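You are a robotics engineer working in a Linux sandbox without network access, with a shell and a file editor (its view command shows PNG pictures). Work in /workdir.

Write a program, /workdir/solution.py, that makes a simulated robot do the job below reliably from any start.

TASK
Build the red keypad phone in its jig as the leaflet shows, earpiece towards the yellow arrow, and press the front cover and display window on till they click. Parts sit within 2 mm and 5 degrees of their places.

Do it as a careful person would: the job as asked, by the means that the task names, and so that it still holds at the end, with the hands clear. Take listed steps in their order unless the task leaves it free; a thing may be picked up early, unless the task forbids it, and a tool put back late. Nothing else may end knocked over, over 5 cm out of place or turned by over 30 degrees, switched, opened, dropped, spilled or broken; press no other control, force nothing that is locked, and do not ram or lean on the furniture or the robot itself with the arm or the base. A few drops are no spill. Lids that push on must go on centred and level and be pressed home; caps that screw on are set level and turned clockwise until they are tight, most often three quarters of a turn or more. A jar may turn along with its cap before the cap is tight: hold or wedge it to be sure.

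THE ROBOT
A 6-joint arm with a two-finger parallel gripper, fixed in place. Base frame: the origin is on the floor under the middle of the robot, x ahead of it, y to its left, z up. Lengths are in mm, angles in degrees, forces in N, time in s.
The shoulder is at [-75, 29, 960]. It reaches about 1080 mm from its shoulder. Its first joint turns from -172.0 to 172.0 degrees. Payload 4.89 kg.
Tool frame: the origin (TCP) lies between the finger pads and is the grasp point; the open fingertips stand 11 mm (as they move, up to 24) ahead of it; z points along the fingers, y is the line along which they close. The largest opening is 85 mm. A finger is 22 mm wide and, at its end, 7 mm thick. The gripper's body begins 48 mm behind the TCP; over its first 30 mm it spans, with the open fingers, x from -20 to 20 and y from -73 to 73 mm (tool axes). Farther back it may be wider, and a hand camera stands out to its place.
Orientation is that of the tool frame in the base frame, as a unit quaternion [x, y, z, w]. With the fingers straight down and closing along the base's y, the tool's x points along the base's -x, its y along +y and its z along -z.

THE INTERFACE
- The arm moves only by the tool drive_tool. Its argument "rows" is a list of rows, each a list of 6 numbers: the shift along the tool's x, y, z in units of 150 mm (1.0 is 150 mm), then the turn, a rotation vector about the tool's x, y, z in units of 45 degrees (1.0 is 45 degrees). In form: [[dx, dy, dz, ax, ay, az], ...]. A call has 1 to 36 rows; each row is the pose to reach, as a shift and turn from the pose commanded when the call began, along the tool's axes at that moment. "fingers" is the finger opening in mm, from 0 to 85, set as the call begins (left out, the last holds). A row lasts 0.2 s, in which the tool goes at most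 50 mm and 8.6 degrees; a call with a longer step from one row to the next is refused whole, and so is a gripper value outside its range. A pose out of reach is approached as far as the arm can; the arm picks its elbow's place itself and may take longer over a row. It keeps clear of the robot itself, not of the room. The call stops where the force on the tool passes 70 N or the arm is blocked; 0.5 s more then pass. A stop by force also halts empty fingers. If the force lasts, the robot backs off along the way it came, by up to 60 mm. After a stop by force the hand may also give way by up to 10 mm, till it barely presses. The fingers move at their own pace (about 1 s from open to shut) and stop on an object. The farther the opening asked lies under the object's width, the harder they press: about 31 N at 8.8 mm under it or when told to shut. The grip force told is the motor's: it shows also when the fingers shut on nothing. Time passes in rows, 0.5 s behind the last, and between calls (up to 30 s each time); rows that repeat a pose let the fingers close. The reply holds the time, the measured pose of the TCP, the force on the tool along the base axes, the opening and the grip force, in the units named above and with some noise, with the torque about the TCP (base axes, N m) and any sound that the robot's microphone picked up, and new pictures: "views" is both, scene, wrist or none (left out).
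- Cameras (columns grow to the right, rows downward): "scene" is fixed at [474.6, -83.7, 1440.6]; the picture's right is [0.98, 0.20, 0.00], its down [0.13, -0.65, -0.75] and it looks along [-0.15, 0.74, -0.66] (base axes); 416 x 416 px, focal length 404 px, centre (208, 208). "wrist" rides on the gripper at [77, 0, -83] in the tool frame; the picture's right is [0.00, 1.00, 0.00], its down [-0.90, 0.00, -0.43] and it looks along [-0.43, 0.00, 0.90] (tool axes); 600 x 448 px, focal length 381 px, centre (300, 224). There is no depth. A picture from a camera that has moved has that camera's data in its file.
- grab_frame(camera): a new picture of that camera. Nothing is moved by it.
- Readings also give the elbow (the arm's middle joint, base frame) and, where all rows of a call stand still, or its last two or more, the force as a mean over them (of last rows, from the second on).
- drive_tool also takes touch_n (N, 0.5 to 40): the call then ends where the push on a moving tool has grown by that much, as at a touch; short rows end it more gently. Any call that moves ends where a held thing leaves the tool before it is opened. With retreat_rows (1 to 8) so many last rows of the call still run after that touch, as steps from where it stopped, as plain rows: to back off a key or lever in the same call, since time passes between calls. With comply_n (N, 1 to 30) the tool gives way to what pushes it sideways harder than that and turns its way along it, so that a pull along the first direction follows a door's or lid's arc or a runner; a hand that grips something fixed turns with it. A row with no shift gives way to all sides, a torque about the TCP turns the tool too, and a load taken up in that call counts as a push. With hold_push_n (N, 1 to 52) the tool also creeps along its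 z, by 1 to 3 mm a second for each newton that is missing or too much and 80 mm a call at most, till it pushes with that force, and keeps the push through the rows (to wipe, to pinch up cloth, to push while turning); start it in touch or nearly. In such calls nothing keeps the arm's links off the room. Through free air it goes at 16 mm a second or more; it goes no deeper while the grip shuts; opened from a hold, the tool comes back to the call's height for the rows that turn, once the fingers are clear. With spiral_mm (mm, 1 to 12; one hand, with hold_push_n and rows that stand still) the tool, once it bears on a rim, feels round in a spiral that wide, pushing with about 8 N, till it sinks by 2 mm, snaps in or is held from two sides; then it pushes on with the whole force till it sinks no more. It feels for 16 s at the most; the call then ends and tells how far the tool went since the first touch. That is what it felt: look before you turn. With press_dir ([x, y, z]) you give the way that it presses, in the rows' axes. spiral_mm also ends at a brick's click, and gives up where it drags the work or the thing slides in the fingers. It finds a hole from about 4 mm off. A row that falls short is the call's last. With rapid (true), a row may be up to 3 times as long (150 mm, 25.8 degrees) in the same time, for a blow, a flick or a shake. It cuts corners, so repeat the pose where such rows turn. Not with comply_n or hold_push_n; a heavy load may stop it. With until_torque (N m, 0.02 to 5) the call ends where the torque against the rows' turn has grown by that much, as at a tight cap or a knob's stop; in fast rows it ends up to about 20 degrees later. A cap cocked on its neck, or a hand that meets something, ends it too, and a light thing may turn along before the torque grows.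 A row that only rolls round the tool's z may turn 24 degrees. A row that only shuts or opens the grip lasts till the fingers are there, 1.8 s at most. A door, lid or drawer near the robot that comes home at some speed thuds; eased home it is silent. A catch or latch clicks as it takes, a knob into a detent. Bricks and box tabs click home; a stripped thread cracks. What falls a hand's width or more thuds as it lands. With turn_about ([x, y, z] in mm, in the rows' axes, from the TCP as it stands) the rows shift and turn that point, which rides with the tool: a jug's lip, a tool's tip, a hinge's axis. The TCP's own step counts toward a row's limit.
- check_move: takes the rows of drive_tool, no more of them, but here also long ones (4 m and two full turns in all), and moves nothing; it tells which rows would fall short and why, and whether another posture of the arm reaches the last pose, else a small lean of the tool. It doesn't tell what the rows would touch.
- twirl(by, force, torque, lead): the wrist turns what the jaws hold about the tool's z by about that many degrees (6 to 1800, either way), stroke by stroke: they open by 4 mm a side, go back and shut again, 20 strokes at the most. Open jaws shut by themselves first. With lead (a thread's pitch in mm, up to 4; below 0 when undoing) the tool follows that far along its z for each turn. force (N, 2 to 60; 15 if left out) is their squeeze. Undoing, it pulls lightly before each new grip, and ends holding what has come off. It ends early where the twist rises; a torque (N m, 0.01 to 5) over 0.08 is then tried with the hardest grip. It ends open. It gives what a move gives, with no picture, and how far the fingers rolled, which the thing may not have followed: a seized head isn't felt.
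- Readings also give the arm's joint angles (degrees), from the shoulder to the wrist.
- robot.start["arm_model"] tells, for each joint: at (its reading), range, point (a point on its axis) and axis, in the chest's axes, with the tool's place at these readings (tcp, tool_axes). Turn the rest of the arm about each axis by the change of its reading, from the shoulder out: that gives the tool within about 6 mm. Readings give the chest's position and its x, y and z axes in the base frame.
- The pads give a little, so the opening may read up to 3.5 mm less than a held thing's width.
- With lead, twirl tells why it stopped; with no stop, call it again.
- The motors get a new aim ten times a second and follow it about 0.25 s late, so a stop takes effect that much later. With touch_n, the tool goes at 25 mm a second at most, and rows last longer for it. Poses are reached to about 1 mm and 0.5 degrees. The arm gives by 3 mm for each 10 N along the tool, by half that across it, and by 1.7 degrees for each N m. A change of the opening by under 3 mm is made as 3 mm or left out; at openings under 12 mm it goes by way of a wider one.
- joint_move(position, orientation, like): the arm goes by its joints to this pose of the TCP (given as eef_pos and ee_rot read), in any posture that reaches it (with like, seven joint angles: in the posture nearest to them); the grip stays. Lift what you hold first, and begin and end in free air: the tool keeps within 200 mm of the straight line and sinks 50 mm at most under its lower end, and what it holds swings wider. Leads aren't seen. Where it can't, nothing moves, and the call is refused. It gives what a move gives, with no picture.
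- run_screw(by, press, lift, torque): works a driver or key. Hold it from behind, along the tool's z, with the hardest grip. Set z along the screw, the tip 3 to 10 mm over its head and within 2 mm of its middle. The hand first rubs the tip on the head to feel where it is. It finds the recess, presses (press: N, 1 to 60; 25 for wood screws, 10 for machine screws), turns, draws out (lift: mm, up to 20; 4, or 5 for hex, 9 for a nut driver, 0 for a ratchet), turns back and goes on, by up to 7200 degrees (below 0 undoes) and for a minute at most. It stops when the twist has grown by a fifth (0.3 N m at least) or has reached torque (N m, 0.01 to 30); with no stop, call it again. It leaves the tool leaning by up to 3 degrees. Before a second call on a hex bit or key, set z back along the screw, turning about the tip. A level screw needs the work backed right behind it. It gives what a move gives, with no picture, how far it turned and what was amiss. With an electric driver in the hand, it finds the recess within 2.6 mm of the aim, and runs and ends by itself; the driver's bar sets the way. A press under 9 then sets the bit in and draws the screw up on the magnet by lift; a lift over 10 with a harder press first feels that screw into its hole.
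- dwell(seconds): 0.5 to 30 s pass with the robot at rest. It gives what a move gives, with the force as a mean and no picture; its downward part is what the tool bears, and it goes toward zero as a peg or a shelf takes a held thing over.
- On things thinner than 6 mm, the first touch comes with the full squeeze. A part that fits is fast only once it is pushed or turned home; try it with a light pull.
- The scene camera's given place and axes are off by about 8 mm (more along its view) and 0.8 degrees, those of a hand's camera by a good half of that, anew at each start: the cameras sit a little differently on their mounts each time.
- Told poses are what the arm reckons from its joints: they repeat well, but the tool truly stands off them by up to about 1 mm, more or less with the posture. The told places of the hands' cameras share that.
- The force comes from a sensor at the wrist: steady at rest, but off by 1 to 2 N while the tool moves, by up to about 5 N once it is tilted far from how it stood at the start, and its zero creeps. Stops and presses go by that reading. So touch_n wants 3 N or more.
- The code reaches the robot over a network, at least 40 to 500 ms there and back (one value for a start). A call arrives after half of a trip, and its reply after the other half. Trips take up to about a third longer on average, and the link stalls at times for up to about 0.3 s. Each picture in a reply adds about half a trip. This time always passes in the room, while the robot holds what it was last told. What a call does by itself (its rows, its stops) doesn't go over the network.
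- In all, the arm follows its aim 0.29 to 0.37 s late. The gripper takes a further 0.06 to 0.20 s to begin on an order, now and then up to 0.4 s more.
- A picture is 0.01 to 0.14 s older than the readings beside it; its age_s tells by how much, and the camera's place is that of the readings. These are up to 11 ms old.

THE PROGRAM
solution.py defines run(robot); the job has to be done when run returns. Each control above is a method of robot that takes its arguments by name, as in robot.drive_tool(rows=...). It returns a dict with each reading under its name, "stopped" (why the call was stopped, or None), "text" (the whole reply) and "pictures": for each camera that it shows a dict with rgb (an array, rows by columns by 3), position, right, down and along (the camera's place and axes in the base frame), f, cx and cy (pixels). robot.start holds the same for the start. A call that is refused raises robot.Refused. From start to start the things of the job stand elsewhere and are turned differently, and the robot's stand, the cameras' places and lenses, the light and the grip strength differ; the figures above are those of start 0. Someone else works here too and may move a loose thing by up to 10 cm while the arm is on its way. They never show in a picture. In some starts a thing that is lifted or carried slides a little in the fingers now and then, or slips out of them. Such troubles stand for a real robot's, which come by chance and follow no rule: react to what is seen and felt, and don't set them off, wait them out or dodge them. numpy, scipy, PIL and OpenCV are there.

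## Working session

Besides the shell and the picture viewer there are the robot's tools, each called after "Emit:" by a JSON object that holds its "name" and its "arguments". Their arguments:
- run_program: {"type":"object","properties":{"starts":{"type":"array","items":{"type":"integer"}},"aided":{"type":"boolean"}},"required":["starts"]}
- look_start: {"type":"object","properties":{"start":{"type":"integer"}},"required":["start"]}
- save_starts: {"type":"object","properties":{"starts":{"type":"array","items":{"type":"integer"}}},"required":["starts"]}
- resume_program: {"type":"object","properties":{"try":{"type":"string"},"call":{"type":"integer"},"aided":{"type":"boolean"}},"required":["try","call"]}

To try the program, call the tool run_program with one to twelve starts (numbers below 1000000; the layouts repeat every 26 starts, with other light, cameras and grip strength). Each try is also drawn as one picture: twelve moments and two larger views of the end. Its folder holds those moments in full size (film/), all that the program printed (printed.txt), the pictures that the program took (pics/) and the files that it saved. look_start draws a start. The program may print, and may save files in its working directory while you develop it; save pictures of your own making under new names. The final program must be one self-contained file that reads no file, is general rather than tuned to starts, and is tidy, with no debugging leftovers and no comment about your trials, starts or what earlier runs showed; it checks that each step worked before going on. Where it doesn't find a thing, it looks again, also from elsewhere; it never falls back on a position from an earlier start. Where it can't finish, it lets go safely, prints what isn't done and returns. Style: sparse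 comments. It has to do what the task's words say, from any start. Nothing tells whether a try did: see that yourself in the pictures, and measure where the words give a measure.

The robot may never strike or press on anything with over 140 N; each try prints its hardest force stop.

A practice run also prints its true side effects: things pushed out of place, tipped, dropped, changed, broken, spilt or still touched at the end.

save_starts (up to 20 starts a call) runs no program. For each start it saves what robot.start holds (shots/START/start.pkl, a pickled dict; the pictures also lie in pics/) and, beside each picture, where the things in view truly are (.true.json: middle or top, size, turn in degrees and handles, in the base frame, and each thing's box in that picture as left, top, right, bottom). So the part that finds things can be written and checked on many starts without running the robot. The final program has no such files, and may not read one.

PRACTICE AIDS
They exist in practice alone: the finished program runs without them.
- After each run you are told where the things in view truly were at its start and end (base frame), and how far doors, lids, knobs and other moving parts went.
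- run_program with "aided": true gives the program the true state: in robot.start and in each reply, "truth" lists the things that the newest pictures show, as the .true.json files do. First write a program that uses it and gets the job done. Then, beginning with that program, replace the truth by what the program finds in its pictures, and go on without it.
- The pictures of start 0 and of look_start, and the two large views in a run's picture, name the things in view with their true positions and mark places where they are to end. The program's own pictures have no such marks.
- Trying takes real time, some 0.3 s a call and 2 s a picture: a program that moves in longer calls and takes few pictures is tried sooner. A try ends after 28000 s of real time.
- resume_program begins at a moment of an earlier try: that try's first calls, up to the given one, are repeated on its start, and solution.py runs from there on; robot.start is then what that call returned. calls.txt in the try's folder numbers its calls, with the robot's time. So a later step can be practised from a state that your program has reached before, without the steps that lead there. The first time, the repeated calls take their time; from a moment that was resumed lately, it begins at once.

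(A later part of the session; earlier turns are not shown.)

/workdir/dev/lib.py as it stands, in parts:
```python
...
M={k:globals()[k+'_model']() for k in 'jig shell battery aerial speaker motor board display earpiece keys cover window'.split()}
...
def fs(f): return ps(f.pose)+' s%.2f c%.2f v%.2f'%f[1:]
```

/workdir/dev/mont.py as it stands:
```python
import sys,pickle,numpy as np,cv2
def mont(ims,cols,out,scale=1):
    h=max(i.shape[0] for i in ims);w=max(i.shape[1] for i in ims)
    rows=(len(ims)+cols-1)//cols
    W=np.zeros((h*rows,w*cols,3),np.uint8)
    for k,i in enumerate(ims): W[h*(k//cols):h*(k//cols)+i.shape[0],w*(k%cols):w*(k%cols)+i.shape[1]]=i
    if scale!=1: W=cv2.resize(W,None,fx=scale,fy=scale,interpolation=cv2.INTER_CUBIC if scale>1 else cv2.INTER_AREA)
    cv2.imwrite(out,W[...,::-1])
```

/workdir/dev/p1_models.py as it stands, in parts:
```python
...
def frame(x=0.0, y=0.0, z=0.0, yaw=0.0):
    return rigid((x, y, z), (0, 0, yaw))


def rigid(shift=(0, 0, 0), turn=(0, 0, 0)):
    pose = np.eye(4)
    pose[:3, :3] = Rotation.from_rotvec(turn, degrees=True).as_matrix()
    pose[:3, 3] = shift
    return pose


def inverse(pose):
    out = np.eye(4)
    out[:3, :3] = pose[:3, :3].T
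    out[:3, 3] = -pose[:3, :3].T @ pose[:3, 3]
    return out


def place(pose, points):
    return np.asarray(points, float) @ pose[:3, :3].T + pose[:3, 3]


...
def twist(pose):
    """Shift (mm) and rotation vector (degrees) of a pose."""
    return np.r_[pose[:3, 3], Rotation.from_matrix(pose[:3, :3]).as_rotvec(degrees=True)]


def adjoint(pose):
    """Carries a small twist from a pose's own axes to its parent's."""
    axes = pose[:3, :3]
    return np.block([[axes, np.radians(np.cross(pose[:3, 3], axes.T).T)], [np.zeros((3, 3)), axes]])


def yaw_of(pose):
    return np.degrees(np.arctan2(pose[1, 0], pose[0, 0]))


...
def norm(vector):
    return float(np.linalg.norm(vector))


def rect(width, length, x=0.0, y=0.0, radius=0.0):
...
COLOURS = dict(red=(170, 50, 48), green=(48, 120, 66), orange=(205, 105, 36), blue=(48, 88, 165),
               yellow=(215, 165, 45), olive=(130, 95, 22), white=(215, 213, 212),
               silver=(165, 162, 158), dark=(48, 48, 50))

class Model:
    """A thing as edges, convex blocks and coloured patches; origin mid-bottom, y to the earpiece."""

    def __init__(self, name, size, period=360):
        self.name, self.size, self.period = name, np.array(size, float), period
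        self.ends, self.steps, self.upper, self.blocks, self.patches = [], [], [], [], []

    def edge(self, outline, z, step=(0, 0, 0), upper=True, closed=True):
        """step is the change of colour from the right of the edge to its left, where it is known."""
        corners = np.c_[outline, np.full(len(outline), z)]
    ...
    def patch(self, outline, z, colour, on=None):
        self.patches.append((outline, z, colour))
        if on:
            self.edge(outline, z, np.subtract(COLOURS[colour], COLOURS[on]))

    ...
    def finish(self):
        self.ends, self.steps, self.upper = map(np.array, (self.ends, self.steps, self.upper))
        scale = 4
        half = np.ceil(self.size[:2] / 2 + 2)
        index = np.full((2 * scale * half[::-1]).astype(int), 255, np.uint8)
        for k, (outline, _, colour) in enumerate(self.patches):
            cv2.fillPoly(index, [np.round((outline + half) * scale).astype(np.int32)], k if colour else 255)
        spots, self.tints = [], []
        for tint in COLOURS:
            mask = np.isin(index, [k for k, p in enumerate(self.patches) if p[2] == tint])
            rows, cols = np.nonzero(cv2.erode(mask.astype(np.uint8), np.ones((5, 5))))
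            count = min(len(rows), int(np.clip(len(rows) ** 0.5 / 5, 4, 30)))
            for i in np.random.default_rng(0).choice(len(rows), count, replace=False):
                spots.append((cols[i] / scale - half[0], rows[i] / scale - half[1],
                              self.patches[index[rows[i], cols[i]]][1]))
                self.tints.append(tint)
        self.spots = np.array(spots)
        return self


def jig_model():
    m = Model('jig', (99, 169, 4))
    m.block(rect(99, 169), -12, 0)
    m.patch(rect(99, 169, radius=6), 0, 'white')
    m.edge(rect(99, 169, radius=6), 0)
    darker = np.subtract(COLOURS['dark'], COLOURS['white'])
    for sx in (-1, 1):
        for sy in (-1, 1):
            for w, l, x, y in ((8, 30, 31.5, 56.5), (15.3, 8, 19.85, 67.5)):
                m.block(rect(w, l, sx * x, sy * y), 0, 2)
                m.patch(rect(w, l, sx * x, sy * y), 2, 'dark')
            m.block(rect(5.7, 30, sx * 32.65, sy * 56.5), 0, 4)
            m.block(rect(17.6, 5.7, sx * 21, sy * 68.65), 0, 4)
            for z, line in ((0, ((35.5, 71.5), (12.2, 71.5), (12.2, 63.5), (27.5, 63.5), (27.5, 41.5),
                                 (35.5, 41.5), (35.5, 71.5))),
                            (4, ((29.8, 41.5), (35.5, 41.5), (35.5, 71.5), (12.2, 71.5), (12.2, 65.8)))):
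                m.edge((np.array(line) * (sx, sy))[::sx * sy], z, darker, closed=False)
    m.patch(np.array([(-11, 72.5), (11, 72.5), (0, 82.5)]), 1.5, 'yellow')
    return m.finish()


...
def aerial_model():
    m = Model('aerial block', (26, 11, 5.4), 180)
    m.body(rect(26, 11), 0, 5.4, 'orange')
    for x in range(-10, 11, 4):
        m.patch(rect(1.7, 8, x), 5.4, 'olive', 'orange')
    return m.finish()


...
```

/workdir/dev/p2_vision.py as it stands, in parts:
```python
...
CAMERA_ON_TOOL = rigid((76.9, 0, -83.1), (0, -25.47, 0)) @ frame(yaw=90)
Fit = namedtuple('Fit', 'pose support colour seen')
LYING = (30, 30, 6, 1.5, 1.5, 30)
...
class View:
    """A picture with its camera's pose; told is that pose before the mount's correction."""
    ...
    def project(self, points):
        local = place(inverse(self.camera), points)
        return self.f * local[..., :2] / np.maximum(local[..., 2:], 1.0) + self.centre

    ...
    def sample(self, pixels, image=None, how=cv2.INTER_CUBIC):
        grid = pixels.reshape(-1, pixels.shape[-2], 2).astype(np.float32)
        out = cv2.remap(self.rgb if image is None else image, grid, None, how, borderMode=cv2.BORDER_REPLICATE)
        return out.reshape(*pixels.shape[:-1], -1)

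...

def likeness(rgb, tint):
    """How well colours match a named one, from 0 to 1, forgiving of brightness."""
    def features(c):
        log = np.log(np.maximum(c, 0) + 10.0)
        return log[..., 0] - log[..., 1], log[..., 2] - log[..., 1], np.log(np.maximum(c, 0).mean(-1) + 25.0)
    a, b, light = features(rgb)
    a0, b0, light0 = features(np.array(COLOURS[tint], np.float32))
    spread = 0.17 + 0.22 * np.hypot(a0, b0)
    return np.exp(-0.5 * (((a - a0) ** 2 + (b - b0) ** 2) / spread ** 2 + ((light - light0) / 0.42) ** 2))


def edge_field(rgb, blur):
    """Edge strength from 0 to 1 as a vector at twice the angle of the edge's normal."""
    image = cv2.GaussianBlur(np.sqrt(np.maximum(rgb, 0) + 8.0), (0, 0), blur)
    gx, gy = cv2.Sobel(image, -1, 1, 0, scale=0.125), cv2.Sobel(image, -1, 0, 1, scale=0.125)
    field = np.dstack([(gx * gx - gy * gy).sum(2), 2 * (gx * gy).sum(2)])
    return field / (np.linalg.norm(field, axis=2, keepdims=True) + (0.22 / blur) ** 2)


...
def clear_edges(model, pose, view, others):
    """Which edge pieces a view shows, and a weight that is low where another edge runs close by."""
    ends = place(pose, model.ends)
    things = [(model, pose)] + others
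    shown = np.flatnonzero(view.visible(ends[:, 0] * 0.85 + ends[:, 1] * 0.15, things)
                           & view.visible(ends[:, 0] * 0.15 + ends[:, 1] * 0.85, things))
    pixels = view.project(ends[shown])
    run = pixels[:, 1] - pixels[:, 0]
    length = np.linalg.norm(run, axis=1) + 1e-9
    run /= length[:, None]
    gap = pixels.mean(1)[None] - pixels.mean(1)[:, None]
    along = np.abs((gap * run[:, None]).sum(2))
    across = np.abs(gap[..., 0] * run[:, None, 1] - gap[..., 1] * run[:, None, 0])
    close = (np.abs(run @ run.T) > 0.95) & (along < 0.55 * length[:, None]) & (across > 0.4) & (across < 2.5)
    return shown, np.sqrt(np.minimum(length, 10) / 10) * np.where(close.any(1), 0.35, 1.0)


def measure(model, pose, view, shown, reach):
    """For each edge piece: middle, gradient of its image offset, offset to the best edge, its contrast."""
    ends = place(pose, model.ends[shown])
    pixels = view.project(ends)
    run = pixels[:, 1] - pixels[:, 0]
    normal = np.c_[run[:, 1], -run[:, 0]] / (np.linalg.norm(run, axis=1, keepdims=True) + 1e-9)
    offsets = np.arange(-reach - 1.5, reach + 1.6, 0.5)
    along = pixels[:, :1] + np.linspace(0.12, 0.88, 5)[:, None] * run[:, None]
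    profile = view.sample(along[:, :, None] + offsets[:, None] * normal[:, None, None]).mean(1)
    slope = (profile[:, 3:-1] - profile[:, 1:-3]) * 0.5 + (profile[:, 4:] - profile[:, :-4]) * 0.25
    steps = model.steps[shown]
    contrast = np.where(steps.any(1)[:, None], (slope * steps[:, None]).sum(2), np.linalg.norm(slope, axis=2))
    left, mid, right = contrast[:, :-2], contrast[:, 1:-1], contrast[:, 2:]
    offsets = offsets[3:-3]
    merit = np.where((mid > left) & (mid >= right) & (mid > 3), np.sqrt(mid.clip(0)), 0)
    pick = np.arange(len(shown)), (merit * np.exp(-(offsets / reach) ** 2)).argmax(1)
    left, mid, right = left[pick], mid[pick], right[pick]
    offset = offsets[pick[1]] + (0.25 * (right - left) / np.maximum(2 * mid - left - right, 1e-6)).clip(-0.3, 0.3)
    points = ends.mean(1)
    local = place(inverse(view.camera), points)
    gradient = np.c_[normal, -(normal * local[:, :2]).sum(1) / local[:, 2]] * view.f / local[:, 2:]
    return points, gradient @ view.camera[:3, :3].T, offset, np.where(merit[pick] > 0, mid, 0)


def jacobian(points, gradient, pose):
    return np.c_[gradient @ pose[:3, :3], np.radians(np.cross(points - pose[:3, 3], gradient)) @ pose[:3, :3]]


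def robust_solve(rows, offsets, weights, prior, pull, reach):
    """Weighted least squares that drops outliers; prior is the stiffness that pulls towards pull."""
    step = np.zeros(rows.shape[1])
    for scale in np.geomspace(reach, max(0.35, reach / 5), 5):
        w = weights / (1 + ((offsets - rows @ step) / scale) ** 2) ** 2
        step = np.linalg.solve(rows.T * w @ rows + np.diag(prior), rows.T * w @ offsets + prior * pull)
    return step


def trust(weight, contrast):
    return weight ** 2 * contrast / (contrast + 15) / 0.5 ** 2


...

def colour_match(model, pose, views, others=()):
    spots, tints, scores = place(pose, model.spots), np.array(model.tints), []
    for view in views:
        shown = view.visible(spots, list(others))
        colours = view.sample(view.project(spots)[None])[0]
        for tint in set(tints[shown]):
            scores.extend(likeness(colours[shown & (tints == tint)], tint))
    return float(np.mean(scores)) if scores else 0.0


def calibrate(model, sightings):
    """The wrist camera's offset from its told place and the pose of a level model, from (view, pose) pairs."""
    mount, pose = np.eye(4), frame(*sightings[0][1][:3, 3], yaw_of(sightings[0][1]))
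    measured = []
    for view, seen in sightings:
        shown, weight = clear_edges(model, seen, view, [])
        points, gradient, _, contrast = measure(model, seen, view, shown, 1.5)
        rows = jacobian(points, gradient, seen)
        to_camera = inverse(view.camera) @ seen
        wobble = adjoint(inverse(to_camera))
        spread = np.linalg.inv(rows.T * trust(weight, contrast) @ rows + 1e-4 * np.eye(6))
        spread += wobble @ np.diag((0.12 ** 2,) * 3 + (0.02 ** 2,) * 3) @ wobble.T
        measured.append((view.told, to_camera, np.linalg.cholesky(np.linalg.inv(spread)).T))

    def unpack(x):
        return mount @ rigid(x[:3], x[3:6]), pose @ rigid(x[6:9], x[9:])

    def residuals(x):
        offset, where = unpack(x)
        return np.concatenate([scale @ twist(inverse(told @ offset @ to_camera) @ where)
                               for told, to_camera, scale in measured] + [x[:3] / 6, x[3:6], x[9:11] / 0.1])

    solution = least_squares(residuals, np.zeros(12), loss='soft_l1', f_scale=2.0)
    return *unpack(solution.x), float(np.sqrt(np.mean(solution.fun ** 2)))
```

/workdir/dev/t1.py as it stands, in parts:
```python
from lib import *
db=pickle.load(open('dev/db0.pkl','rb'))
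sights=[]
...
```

View /workdir/pics/a.png

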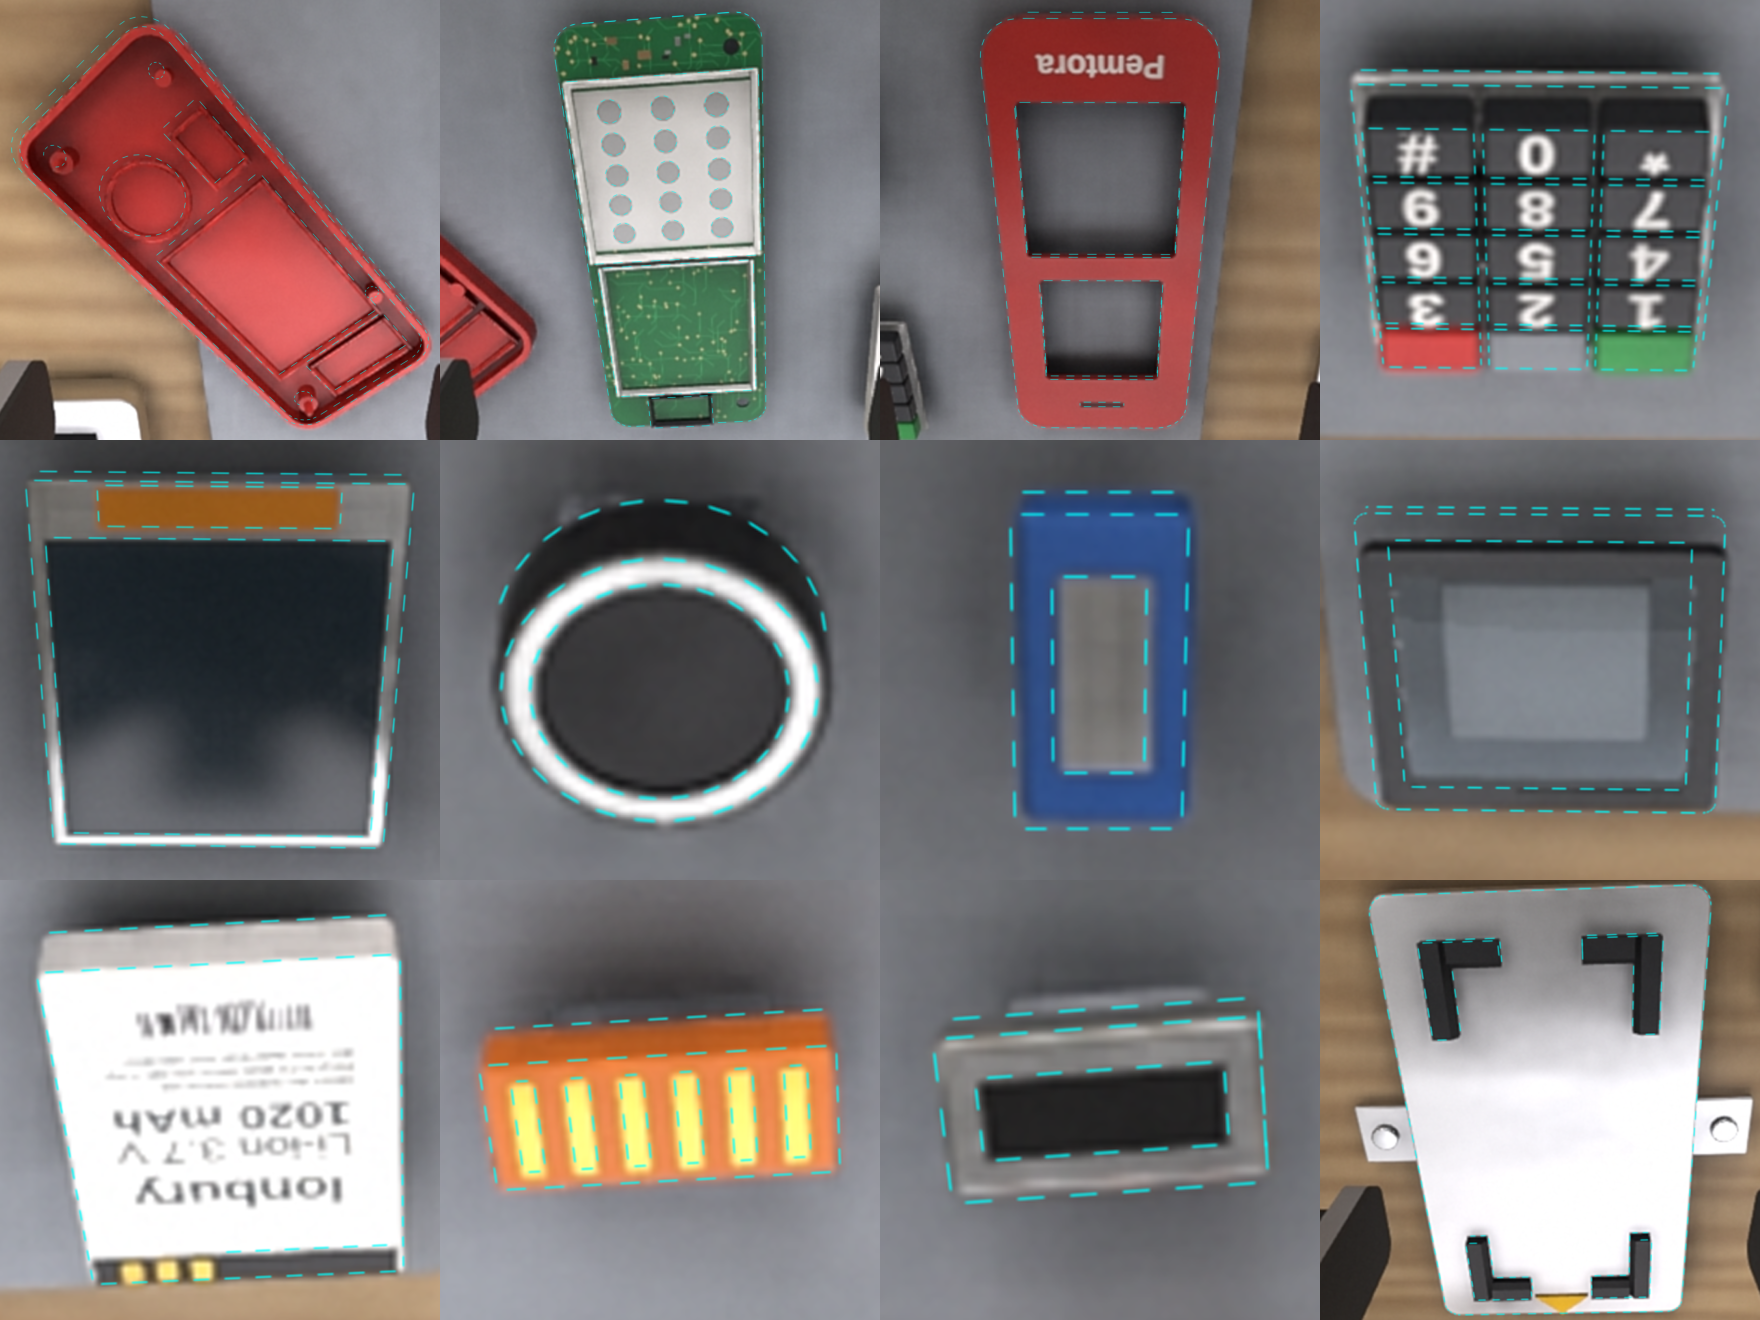

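```bash
cd /workdir; python3 - <<'E'
s=open('dev/p2_vision.py').read()
a=s.index('def measure(');b=s.index('def colour_match')
s=s[:a]+'''def measure(model, pose, view, shown, reach):
    """Per edge piece: how a twist of the pose moves it in the picture, and offsets and merits of edges nearby."""
    ends = place(pose, model.ends[shown])
    pixels = view.project(ends)
    run = pixels[:, 1] - pixels[:, 0]
    normal = np.c_[run[:, 1], -run[:, 0]] / (np.linalg.norm(run, axis=1, keepdims=True) + 1e-9)
    offsets = np.arange(-reach - 1.5, reach + 1.6, 0.5)
    along = pixels[:, :1] + np.linspace(0.12, 0.88, 5)[:, None] * run[:, None]
    profile = view.sample(along[:, :, None] + offsets[:, None] * normal[:, None, None]).mean(1)
    slope = (profile[:, 3:-1] - profile[:, 1:-3]) * 0.5 + (profile[:, 4:] - profile[:, :-4]) * 0.25
    steps = model.steps[shown]
    contrast = np.where(steps.any(1)[:, None], (slope * steps[:, None]).sum(2), np.linalg.norm(slope, axis=2))
    left, mid, right = contrast[:, :-2], contrast[:, 1:-1], contrast[:, 2:]
    offsets = offsets[3:-3] + (0.25 * (right - left) / np.maximum(2 * mid - left - right, 1e-6)).clip(-0.3, 0.3)
    mid = np.where((mid > left) & (mid >= right) & (mid > 2.5), mid, 0)
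    merit = mid / (mid + 6 + 0.15 * mid.max(1, keepdims=True))
    strongest = np.argsort(-merit, axis=1)[:, :2 + int(reach) // 2]
    points = ends.mean(1)
    local = place(inverse(view.camera), points)
    gradient = np.c_[normal, -(normal * local[:, :2]).sum(1) / local[:, 2]] * view.f / local[:, 2:]
    gradient = gradient @ view.camera[:3, :3].T
    rows = np.c_[gradient @ pose[:3, :3], np.radians(np.cross(points - pose[:3, 3], gradient)) @ pose[:3, :3]]
    return rows, np.take_along_axis(offsets, strongest, 1), np.take_along_axis(merit, strongest, 1)


def settle(rows, offsets, merits, prior, pull, starts):
    """From each starting twist, matches pieces to edges and solves, in turn; gives the best twist and its support."""
    steps = starts
    outer = (rows[:, :, None] * rows[:, None]).reshape(-1, 36)
    for scale in (2.0, 1.5, 1.1, 0.8, 0.7, 0.7)[0 if len(starts) > 1 else 2:]:
        gaps = (offsets[None] - (steps @ rows.T)[..., None]).astype(np.float32)
        closeness = merits.astype(np.float32) * np.exp(-0.5 * (gaps / scale) ** 2)
        pick = closeness.argmax(2)[..., None]
        weight = np.take_along_axis(closeness, pick, 2)[..., 0] / 0.5 ** 2
        gap = np.take_along_axis(gaps, pick, 2)[..., 0]
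        stiffness = (weight @ outer).reshape(-1, 6, 6) + np.diag(prior)
        steps = steps + np.linalg.solve(stiffness, ((weight * gap) @ rows + prior * (pull - steps))[..., None])[..., 0]
    best = np.argmax(weight.sum(1) * 0.7 ** 2 - 0.5 * (prior * (steps - pull) ** 2).sum(1))
    return steps[best], weight[best] * 0.5 ** 2, stiffness[best]


def fit(model, pose, views, slack, others=(), reach=2.0, anchor=None):
    """Lays a model's edges on those in the views, up to reach (mm) away; slack ties it to the anchor pose."""
    anchor = pose if anchor is None else anchor
    slack = np.array(slack, float)
    scale = max(view.f / norm(view.camera[:3, 3] - pose[:3, 3]) for view in views)
    arm = np.radians(norm(model.size[:2]) / 2)
    spread = np.minimum(2 * slack, reach * np.array([1, 1, 1, 0.4 / arm, 0.4 / arm, 0.6 / arm]))
    random = np.random.default_rng(0)
    for share, tries in ((1, 250), (0.35, 30), (0, 1), (0, 1)):
        shown = [(view, *clear_edges(model, pose, view, list(others))) for view in views]
        shown = [entry for entry in shown if len(entry[1]) > 3]
        if not shown:
            return Fit(pose, 0.0, 0.0, 0.0, np.eye(6))
        pixels = round(2.5 + 1.2 * share * reach * scale)
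        rows, offsets, merits = map(
            np.concatenate, zip(*[measure(model, pose, view, pieces, pixels) for view, pieces, _ in shown]))
        weight = np.concatenate([entry[2] for entry in shown])
        starts = random.uniform(-1, 1, (tries, 6)) * spread * share
        starts[0] = 0
        step, agreement, stiffness = settle(rows, offsets, merits * weight[:, None], slack ** -2,
                                            twist(inverse(pose) @ anchor), starts)
        pose = pose @ rigid(step[:3], step[3:])
    seen = sum(model.upper[entry[1]].sum() for entry in shown) / model.upper.sum() / len(views)
    return Fit(pose, agreement.sum() / weight.sum(), colour_match(model, pose, views, others), seen, stiffness)


'''+s[b:]
s=s.replace("np.sqrt(np.minimum(length, 10) / 10) * np.where(close.any(1), 0.35, 1.0)","np.minimum(length, 10) / 10 * np.where(close.any(1), 0.25, 1.0)")
s=s.replace("'pose support colour seen'","'pose support colour seen stiffness'")
a=s.index('def likeness');b=s.index('def edge_field')
s=s[:a]+'''def likeness(rgb, tint):
    """How well colours match a named one, from 0 to 1."""
    def hue(colour):
        log = np.log(np.maximum(colour, 0) + 10.0)
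        return log[..., 0] - log[..., 1], log[..., 2] - log[..., 1]
    (a, b), (a0, b0) = hue(rgb), hue(np.array(COLOURS[tint], np.float32))
    light = rgb.mean(-1)
    amiss = np.log((light.clip(*BRIGHTNESS.get(tint, (45, 175))) + 25) / (light.clip(0) + 25))
    return np.exp(-0.5 * (((a - a0) ** 2 + (b - b0) ** 2) / (0.15 + 0.22 * np.hypot(a0, b0)) ** 2 + (amiss / 0.2) ** 2))


'''+s[b:]
a=s.index("    mount, pose = np.eye(4), frame(*sight");b=s.index("    def unpack")
s=s[:a]+'''    first = sightings[0][1].pose
    measured = []
    for view, seen in sightings:
        to_camera = inverse(view.camera) @ seen.pose
        wobble = adjoint(inverse(to_camera))
        spread = np.linalg.inv(seen.stiffness) + wobble @ np.diag((0.12 ** 2,) * 3 + (0.02 ** 2,) * 3) @ wobble.T
        measured.append((view.told, to_camera, np.linalg.cholesky(np.linalg.inv(spread)).T))

'''+s[b:]
s=s.replace("return mount @ rigid(x[:3], x[3:6]), pose @ rigid(x[6:9], x[9:])","return rigid(x[:3], x[3:6]), frame(*first[:3, 3], yaw_of(first)) @ rigid(x[6:9], x[9:])")
s=s.replace("def calibrate(model, sightings):","def calibrate(sightings):").replace("from (view, pose) pairs","from (view, fit) pairs")
open('dev/p2_vision.py','w').write(s)
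s=open('dev/p1_models.py').read()
s=s.replace("olive=(130, 95, 22), white=(215, 213, 212),\n               silver=(165, 162, 158), dark=(48, 48, 50))","white=(215, 213, 212), silver=(165, 162, 158), dark=(48, 48, 50))\nBRIGHTNESS = dict(white=(150, 255), silver=(115, 255), dark=(0, 75))")
s=s.replace("        m.patch(rect(1.7, 8, x), 5.4, 'olive', 'orange')","        m.patch(rect(1.7, 8, x), 5.4, None)\n        m.edge(rect(1.7, 8, x), 5.4)")
s=s.replace("np.ones((5, 5))))\n            count","np.ones((3, 3))))\n            count")
s=s.replace("m.patch(np.array([(-11, 72.5), (11, 72.5), (0, 82.5)]), 1.5, 'yellow')","m.patch(ARROW, 1.5, 'yellow')")
s=s.replace("def jig_model():","ARROW = np.array([(-11, 72.5), (11, 72.5), (0, 82.5)])\n\n\ndef jig_model():")
open('dev/p1_models.py','w').write(s)
s=open('dev/lib.py').read().replace("%f[1:]","%f[1:4]")
open('dev/lib.py','w').write(s)
E
cat > dev/t2.py <<'E'
from lib import *
db=pickle.load(open('dev/db0.pkl','rb'))
def V(n):
    v=View(db[n],opening=85);v.camera=np.eye(4);v.camera[:3,:3]=db[n]['Rc'];v.camera[:3,3]=db[n]['C'];return v
for k,pre,p in [('jig','jig',(466.2,664.6,751.3,-45.1)),('shell','shell',(309.9,630.5,744.3,173.7)),('board','pcb',(241,703,751.3,-42.6)),('cover','cover',(533.3,531.6,744.3,-47)),('keys','mat',(618.3,503,751.3,-47)),('display','mat',(558.2,447,751.3,-47)),('speaker','right',(633.7,424.3,751.3,-47)),('motor','right',(597.5,390.4,751.3,-47)),('window','right',(681,461.6,751.3,-47)),('battery','left',(214,781.7,751.3,-42.6)),('aerial','left',(163.4,726.8,751.3,-42.6)),('earpiece','left',(140,701,751.3,-42.6))]:
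    if len(sys.argv)>1 and k not in sys.argv: continue
    m=M[k];vs=[V(n) for n in db if n.startswith(pre)]
    f=fit(m,frame(*p),vs,(3,3,3,.05,.05,3),reach=1);print(k,fs(f))
    # group pieces by (z, direction, distance)
    d=m.ends[:,1]-m.ends[:,0];d/=np.linalg.norm(d,axis=1)[:,None];n=np.c_[d[:,1],-d[:,0],0*d[:,0]];mid=m.ends.mean(1)
    key=[]
    for i in range(len(d)):
        ax=0 if abs(n[i,0])>.999 else 1 if abs(n[i,1])>.999 else -1
        key.append((round(mid[i,2],2),'xy'[ax] if ax>=0 else 'r',(round(abs(mid[i,ax]),2) if ax==0 or k=='jig' else round(mid[i,ax],2)) if ax>=0 else 0))
    G={}
    for v in vs:
        sh,w=clear_edges(m,f.pose,v,[]);rows,off,mer=measure(m,f.pose,v,sh,3)
        j=(mer*np.exp(-.5*(off/1.2)**2)).argmax(1);off=off[np.arange(len(j)),j];mer=mer[np.arange(len(j)),j]
        for a,i in enumerate(sh):
            nn=n[i] if key[i][1]=='r' else np.eye(3)['xy'.index(key[i][1])]*(np.sign(mid[i,'xy'.index(key[i][1])]) if key[i][1]=='x' or k=='jig' else 1)
            G.setdefault(key[i],[]).append((rows[a,:3]@nn,rows[a,2],off[a],mer[a]*w[a]))
    out=[]
    for kk,g in sorted(G.items()):
        g=np.array(g)
        if g[:,3].sum()<(6 if m.size.max()>30 else 1.5) or (kk[1]=='r' and k!='speaker'): continue
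        x=np.zeros(2)
        for it in range(8):
            w=g[:,3]*np.exp(-.5*((g[:,2]-g[:,:2]@x)/.7)**2);x=np.linalg.solve(g[:,:2].T*w@g[:,:2]+np.diag([.01,2]),g[:,:2].T*w@g[:,2])
        out.append('z%g %s%g: %+.2f dz%+.2f (%d%%,%.2f)'%(*kk,*x,100*w.sum()/len(g),np.sqrt(np.average((g[:,2]-g[:,:2]@x)**2,weights=w))))
    for i in range(0,len(out),4): print('    ',' | '.join(out[i:i+4]))
E
python3 dev/t2.py
```

```text
jig [ 466.15  664.51  751.15 | -0.06  0.04  -45.00] s0.68 c0.97 v0.79
     z0 x12.2: +0.00 dz-0.03 (52%,0.23) | z0 x27.5: +0.14 dz-0.05 (75%,0.19) | z0 x35.5: -0.08 dz-0.01 (34%,0.26) | z0 x49.5: +0.14 dz-0.67 (73%,0.26)
     z0 y41.5: +0.05 dz+0.21 (50%,0.19) | z0 y63.5: -0.07 dz+0.33 (73%,0.21) | z0 y71.5: -0.39 dz-0.07 (39%,0.14) | z0 y84.5: +0.17 dz-0.46 (75%,0.27)
     z4 x12.2: -0.18 dz+0.14 (41%,0.33) | z4 x35.5: -0.05 dz+0.56 (60%,0.24) | z4 y41.5: -0.55 dz-0.76 (29%,0.61) | z4 y71.5: -0.23 dz+0.88 (71%,0.20)
shell [ 309.89  630.45  744.04 |  0.03 -0.08  173.71] s0.65 c0.89 v0.98
     z0 x27: -0.23 dz+0.47 (56%,0.21) | z0 y63: -0.08 dz+0.25 (65%,0.22) | z4.5 x7.65: +0.09 dz-0.00 (56%,0.41) | z4.5 x9.85: +0.00 dz+0.38 (66%,0.15)
     z4.5 x19.85: -0.02 dz+0.35 (69%,0.21) | z4.5 x20.35: -0.03 dz+0.25 (71%,0.16) | z4.5 y-58.35: +0.13 dz+0.48 (76%,0.13) | z4.5 y-43.65: +0.04 dz+0.13 (71%,0.13)
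     z4.5 y-41.85: +0.06 dz+0.50 (69%,0.17) | z4.5 y13.85: -0.02 dz+0.31 (69%,0.20) | z4.5 y19.15: +0.14 dz-0.06 (59%,0.33) | z4.5 y38.85: -0.08 dz+0.28 (56%,0.28)
     z8 x24.85: +0.01 dz-0.00 (75%,0.12) | z8 x27: -0.08 dz-0.21 (65%,0.23) | z8 y-63: +0.05 dz-0.29 (63%,0.15) | z8 y-60.85: +0.05 dz-0.04 (74%,0.15)
     z8 y60.85: +0.00 dz+0.00 (76%,0.10) | z8 y63: -0.05 dz-0.15 (64%,0.31)
board [ 240.94  703.12  751.09 | -0.12  0.00  -42.47] s0.70 c0.80 v0.99
     z0 x24: +0.05 dz-0.00 (15%,0.12) | z1.5 x24: -0.01 dz+0.08 (35%,0.27) | z1.5 y-59.5: -0.02 dz-0.10 (48%,0.44) | z1.5 y59.5: -0.15 dz+0.09 (49%,0.16)
     z4 x7.55: -0.12 dz+0.11 (49%,0.25) | z4 x11.75: -0.26 dz+0.07 (52%,0.21) | z4 x20.85: +0.06 dz-0.05 (70%,0.10) | z4 x22.85: -0.01 dz+0.09 (35%,0.15)
     z4 y-47.35: -0.07 dz-0.02 (75%,0.25) | z4 y0.35: +0.04 dz-0.03 (73%,0.15) | z4 y1.65: -0.12 dz-0.06 (73%,0.07) | z4 y45.35: -0.16 dz+0.38 (70%,0.23)
     z4 y46.55: +0.64 dz-0.03 (6%,0.26) | z4 y58.25: -0.02 dz-0.28 (35%,0.24)
cover [ 533.32  531.57  744.09 | -0.03  0.01  -46.88] s0.68 c0.85 v1.00
     z0 x27: -0.23 dz-0.00 (74%,0.08) | z0 y-63: +0.06 dz+0.33 (66%,0.13) | z7.1 x17.2: +0.09 dz+0.81 (36%,0.25) | z7.1 x20.1: +0.27 dz-0.27 (20%,0.26)
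     z7.1 y-44.6: -0.34 dz+0.12 (17%,0.29) | z7.1 y-2.4: +0.14 dz-0.13 (53%,0.14) | z7.1 y41.8: +0.15 dz+0.53 (15%,0.54) | z8.7 x17.2: +0.03 dz-0.11 (39%,0.21)
     z8.7 x20.1: +0.07 dz-0.14 (29%,0.22) | z8.7 x27: +0.08 dz-0.12 (70%,0.16) | z8.7 y-63: -0.02 dz-0.04 (70%,0.19) | z8.7 y-44.6: -0.06 dz-0.09 (33%,0.21)
     z8.7 y-2.4: +0.02 dz+0.03 (60%,0.18) | z8.7 y5.2: -0.05 dz-0.09 (64%,0.16) | z8.7 y41.8: -0.07 dz+0.02 (25%,0.22) | z8.7 y51.4: +0.17 dz-0.10 (66%,0.11)
     z8.7 y53.4: +0.01 dz+0.10 (66%,0.07) | z8.7 y63: +0.14 dz-0.30 (70%,0.13)
keys [ 618.59  503.28  750.59 | -0.07 -0.01  -46.88] s0.54 c0.94 v0.95
     z0 x21: -0.48 dz+0.00 (51%,0.30) | z0 y-22: +0.07 dz+0.52 (25%,0.20) | z2.4 x21: -0.06 dz-0.07 (20%,0.32) | z2.4 y-22: +0.10 dz-0.18 (23%,0.37)
     z7.7 x6.1: -0.14 dz+0.05 (7%,0.38) | z7.7 x7.1: +0.13 dz+0.08 (6%,0.42) | z7.7 x19.3: -0.08 dz-0.00 (23%,0.25) | z7.7 y-20.4: -0.05 dz+0.29 (20%,0.66)
     z7.7 y-13: +0.10 dz-0.02 (10%,0.33) | z7.7 y-12.05: +0.26 dz-0.12 (8%,0.40) | z7.7 y-4.65: -0.05 dz+0.03 (8%,0.48) | z7.7 y-3.7: +0.17 dz+0.02 (8%,0.38)
     z7.7 y3.7: -0.11 dz+0.06 (10%,0.38) | z7.7 y4.65: +0.18 dz-0.11 (6%,0.49) | z7.7 y12.05: -0.20 dz+0.02 (8%,0.49) | z7.7 y13: +0.07 dz+0.03 (11%,0.24)
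     z7.7 y20.4: -0.19 dz-0.03 (38%,0.24)
display [ 558.17  446.69  751.32 | -0.03  0.03  -46.91] s0.71 c0.77 v1.00
     z0 x19: -0.03 dz+0.00 (60%,0.10) | z0 y-20: -0.04 dz-0.05 (58%,0.17) | z0 y20: -0.17 dz+0.04 (37%,0.33) | z4 x12: -0.07 dz+0.11 (35%,0.24)
     z4 x17.45: -0.02 dz+0.15 (64%,0.11) | z4 x19: -0.15 dz-0.11 (58%,0.20) | z4 y-20: -0.07 dz-0.06 (32%,0.24) | z4 y-19.6: +0.16 dz+0.03 (15%,0.13)
     z4 y-15.7: +0.08 dz+0.17 (56%,0.19) | z4 y-14.55: -0.01 dz+0.15 (64%,0.12) | z4 y18.55: +0.12 dz+0.05 (57%,0.18) | z4 y20: -0.08 dz-0.18 (49%,0.23)
speaker [ 633.71  424.30  751.23 | -0.00 -0.00  -47.00] s0.77 c0.97 v1.00
     z0 r0: -0.03 dz-0.12 (28%,0.23) | z5.4 r0: +0.01 dz+0.01 (35%,0.20)
motor [ 597.23  390.19  751.14 | -0.00 -0.00  -46.92] s0.62 c0.78 v1.00
     z0 x4.45: -0.01 dz+0.40 (42%,0.21) | z0 y-8: +0.13 dz+0.40 (36%,0.43) | z0 y8: -0.19 dz+0.11 (17%,0.26) | z5.4 x2.4: +0.02 dz+0.10 (46%,0.22)
     z5.4 x4.45: -0.01 dz-0.27 (44%,0.30) | z5.4 y-8: +0.10 dz-0.15 (34%,0.33) | z5.4 y-5: +0.02 dz+0.35 (41%,0.34) | z5.4 y5: +0.05 dz+0.24 (43%,0.24)
     z5.4 y8: -0.17 dz-0.18 (24%,0.21)
window [ 680.93  461.63  751.31 | -0.02  0.01  -46.97] s0.57 c0.81 v1.00
     z1.8 y-21: +0.11 dz-0.47 (15%,0.37) | z3 x16.5: +0.03 dz+0.24 (33%,0.39) | z3 x20: -0.02 dz+0.02 (38%,0.21) | z3 y-21: +0.07 dz-0.12 (17%,0.21)
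     z3 y-17.5: +0.01 dz+0.13 (33%,0.28) | z3 y17.5: -0.15 dz+0.23 (29%,0.38) | z3 y21: -0.01 dz-0.03 (51%,0.18)
battery [ 214.09  781.84  750.97 | -0.07 -0.02  -42.46] s0.75 c0.93 v0.96
     z0 x18: -0.07 dz+0.03 (54%,0.15) | z0 y-26: +0.01 dz+0.08 (63%,0.13) | z5.4 x18: +0.02 dz-0.03 (48%,0.18) | z5.4 y-26: +0.10 dz-0.08 (61%,0.16)
     z5.4 y20.95: -0.35 dz+0.22 (55%,0.09) | z5.4 y26: -0.51 dz+0.19 (44%,0.33)
aerial [ 163.45  726.47  751.44 | -0.00 -0.00  -42.51] s0.69 c0.60 v1.00
     z0 x13: -0.12 dz+0.07 (43%,0.09) | z0 y-5.5: -0.00 dz+0.12 (44%,0.24) | z5.4 x1.15: -0.03 dz+0.03 (43%,0.23) | z5.4 x2.85: -0.00 dz+0.07 (44%,0.18)
     z5.4 x5.15: -0.02 dz+0.09 (44%,0.18) | z5.4 x6.85: -0.00 dz+0.02 (44%,0.19) | z5.4 x9.15: -0.02 dz+0.06 (44%,0.19) | z5.4 x10.85: -0.01 dz+0.04 (44%,0.18)
     z5.4 x13: -0.12 dz-0.37 (47%,0.13) | z5.4 y-5.5: -0.09 dz+0.01 (38%,0.28) | z5.4 y-4: +0.11 dz-0.04 (28%,0.18) | z5.4 y4: +0.11 dz+0.22 (29%,0.10)
     z5.4 y5.5: +0.05 dz-0.38 (46%,0.17)
earpiece [ 139.95  700.70  751.59 | -0.00 -0.00  -42.29] s0.59 c0.96 v1.00
     z0 x7.8: -0.20 dz-0.24 (33%,0.41) | z0 y-4: +0.23 dz-0.16 (36%,0.25) | z0 y4: -0.54 dz+0.00 (13%,0.22) | z3.9 x6: -0.06 dz+0.18 (43%,0.17)
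     z3.9 x7.8: -0.11 dz-0.19 (39%,0.46) | z3.9 y-4: +0.09 dz+0.27 (34%,0.51) | z3.9 y-2: +0.04 dz+0.07 (53%,0.09) | z3.9 y2: -0.03 dz+0.05 (53%,0.09)
     z3.9 y4: -0.11 dz-0.46 (42%,0.14)
```

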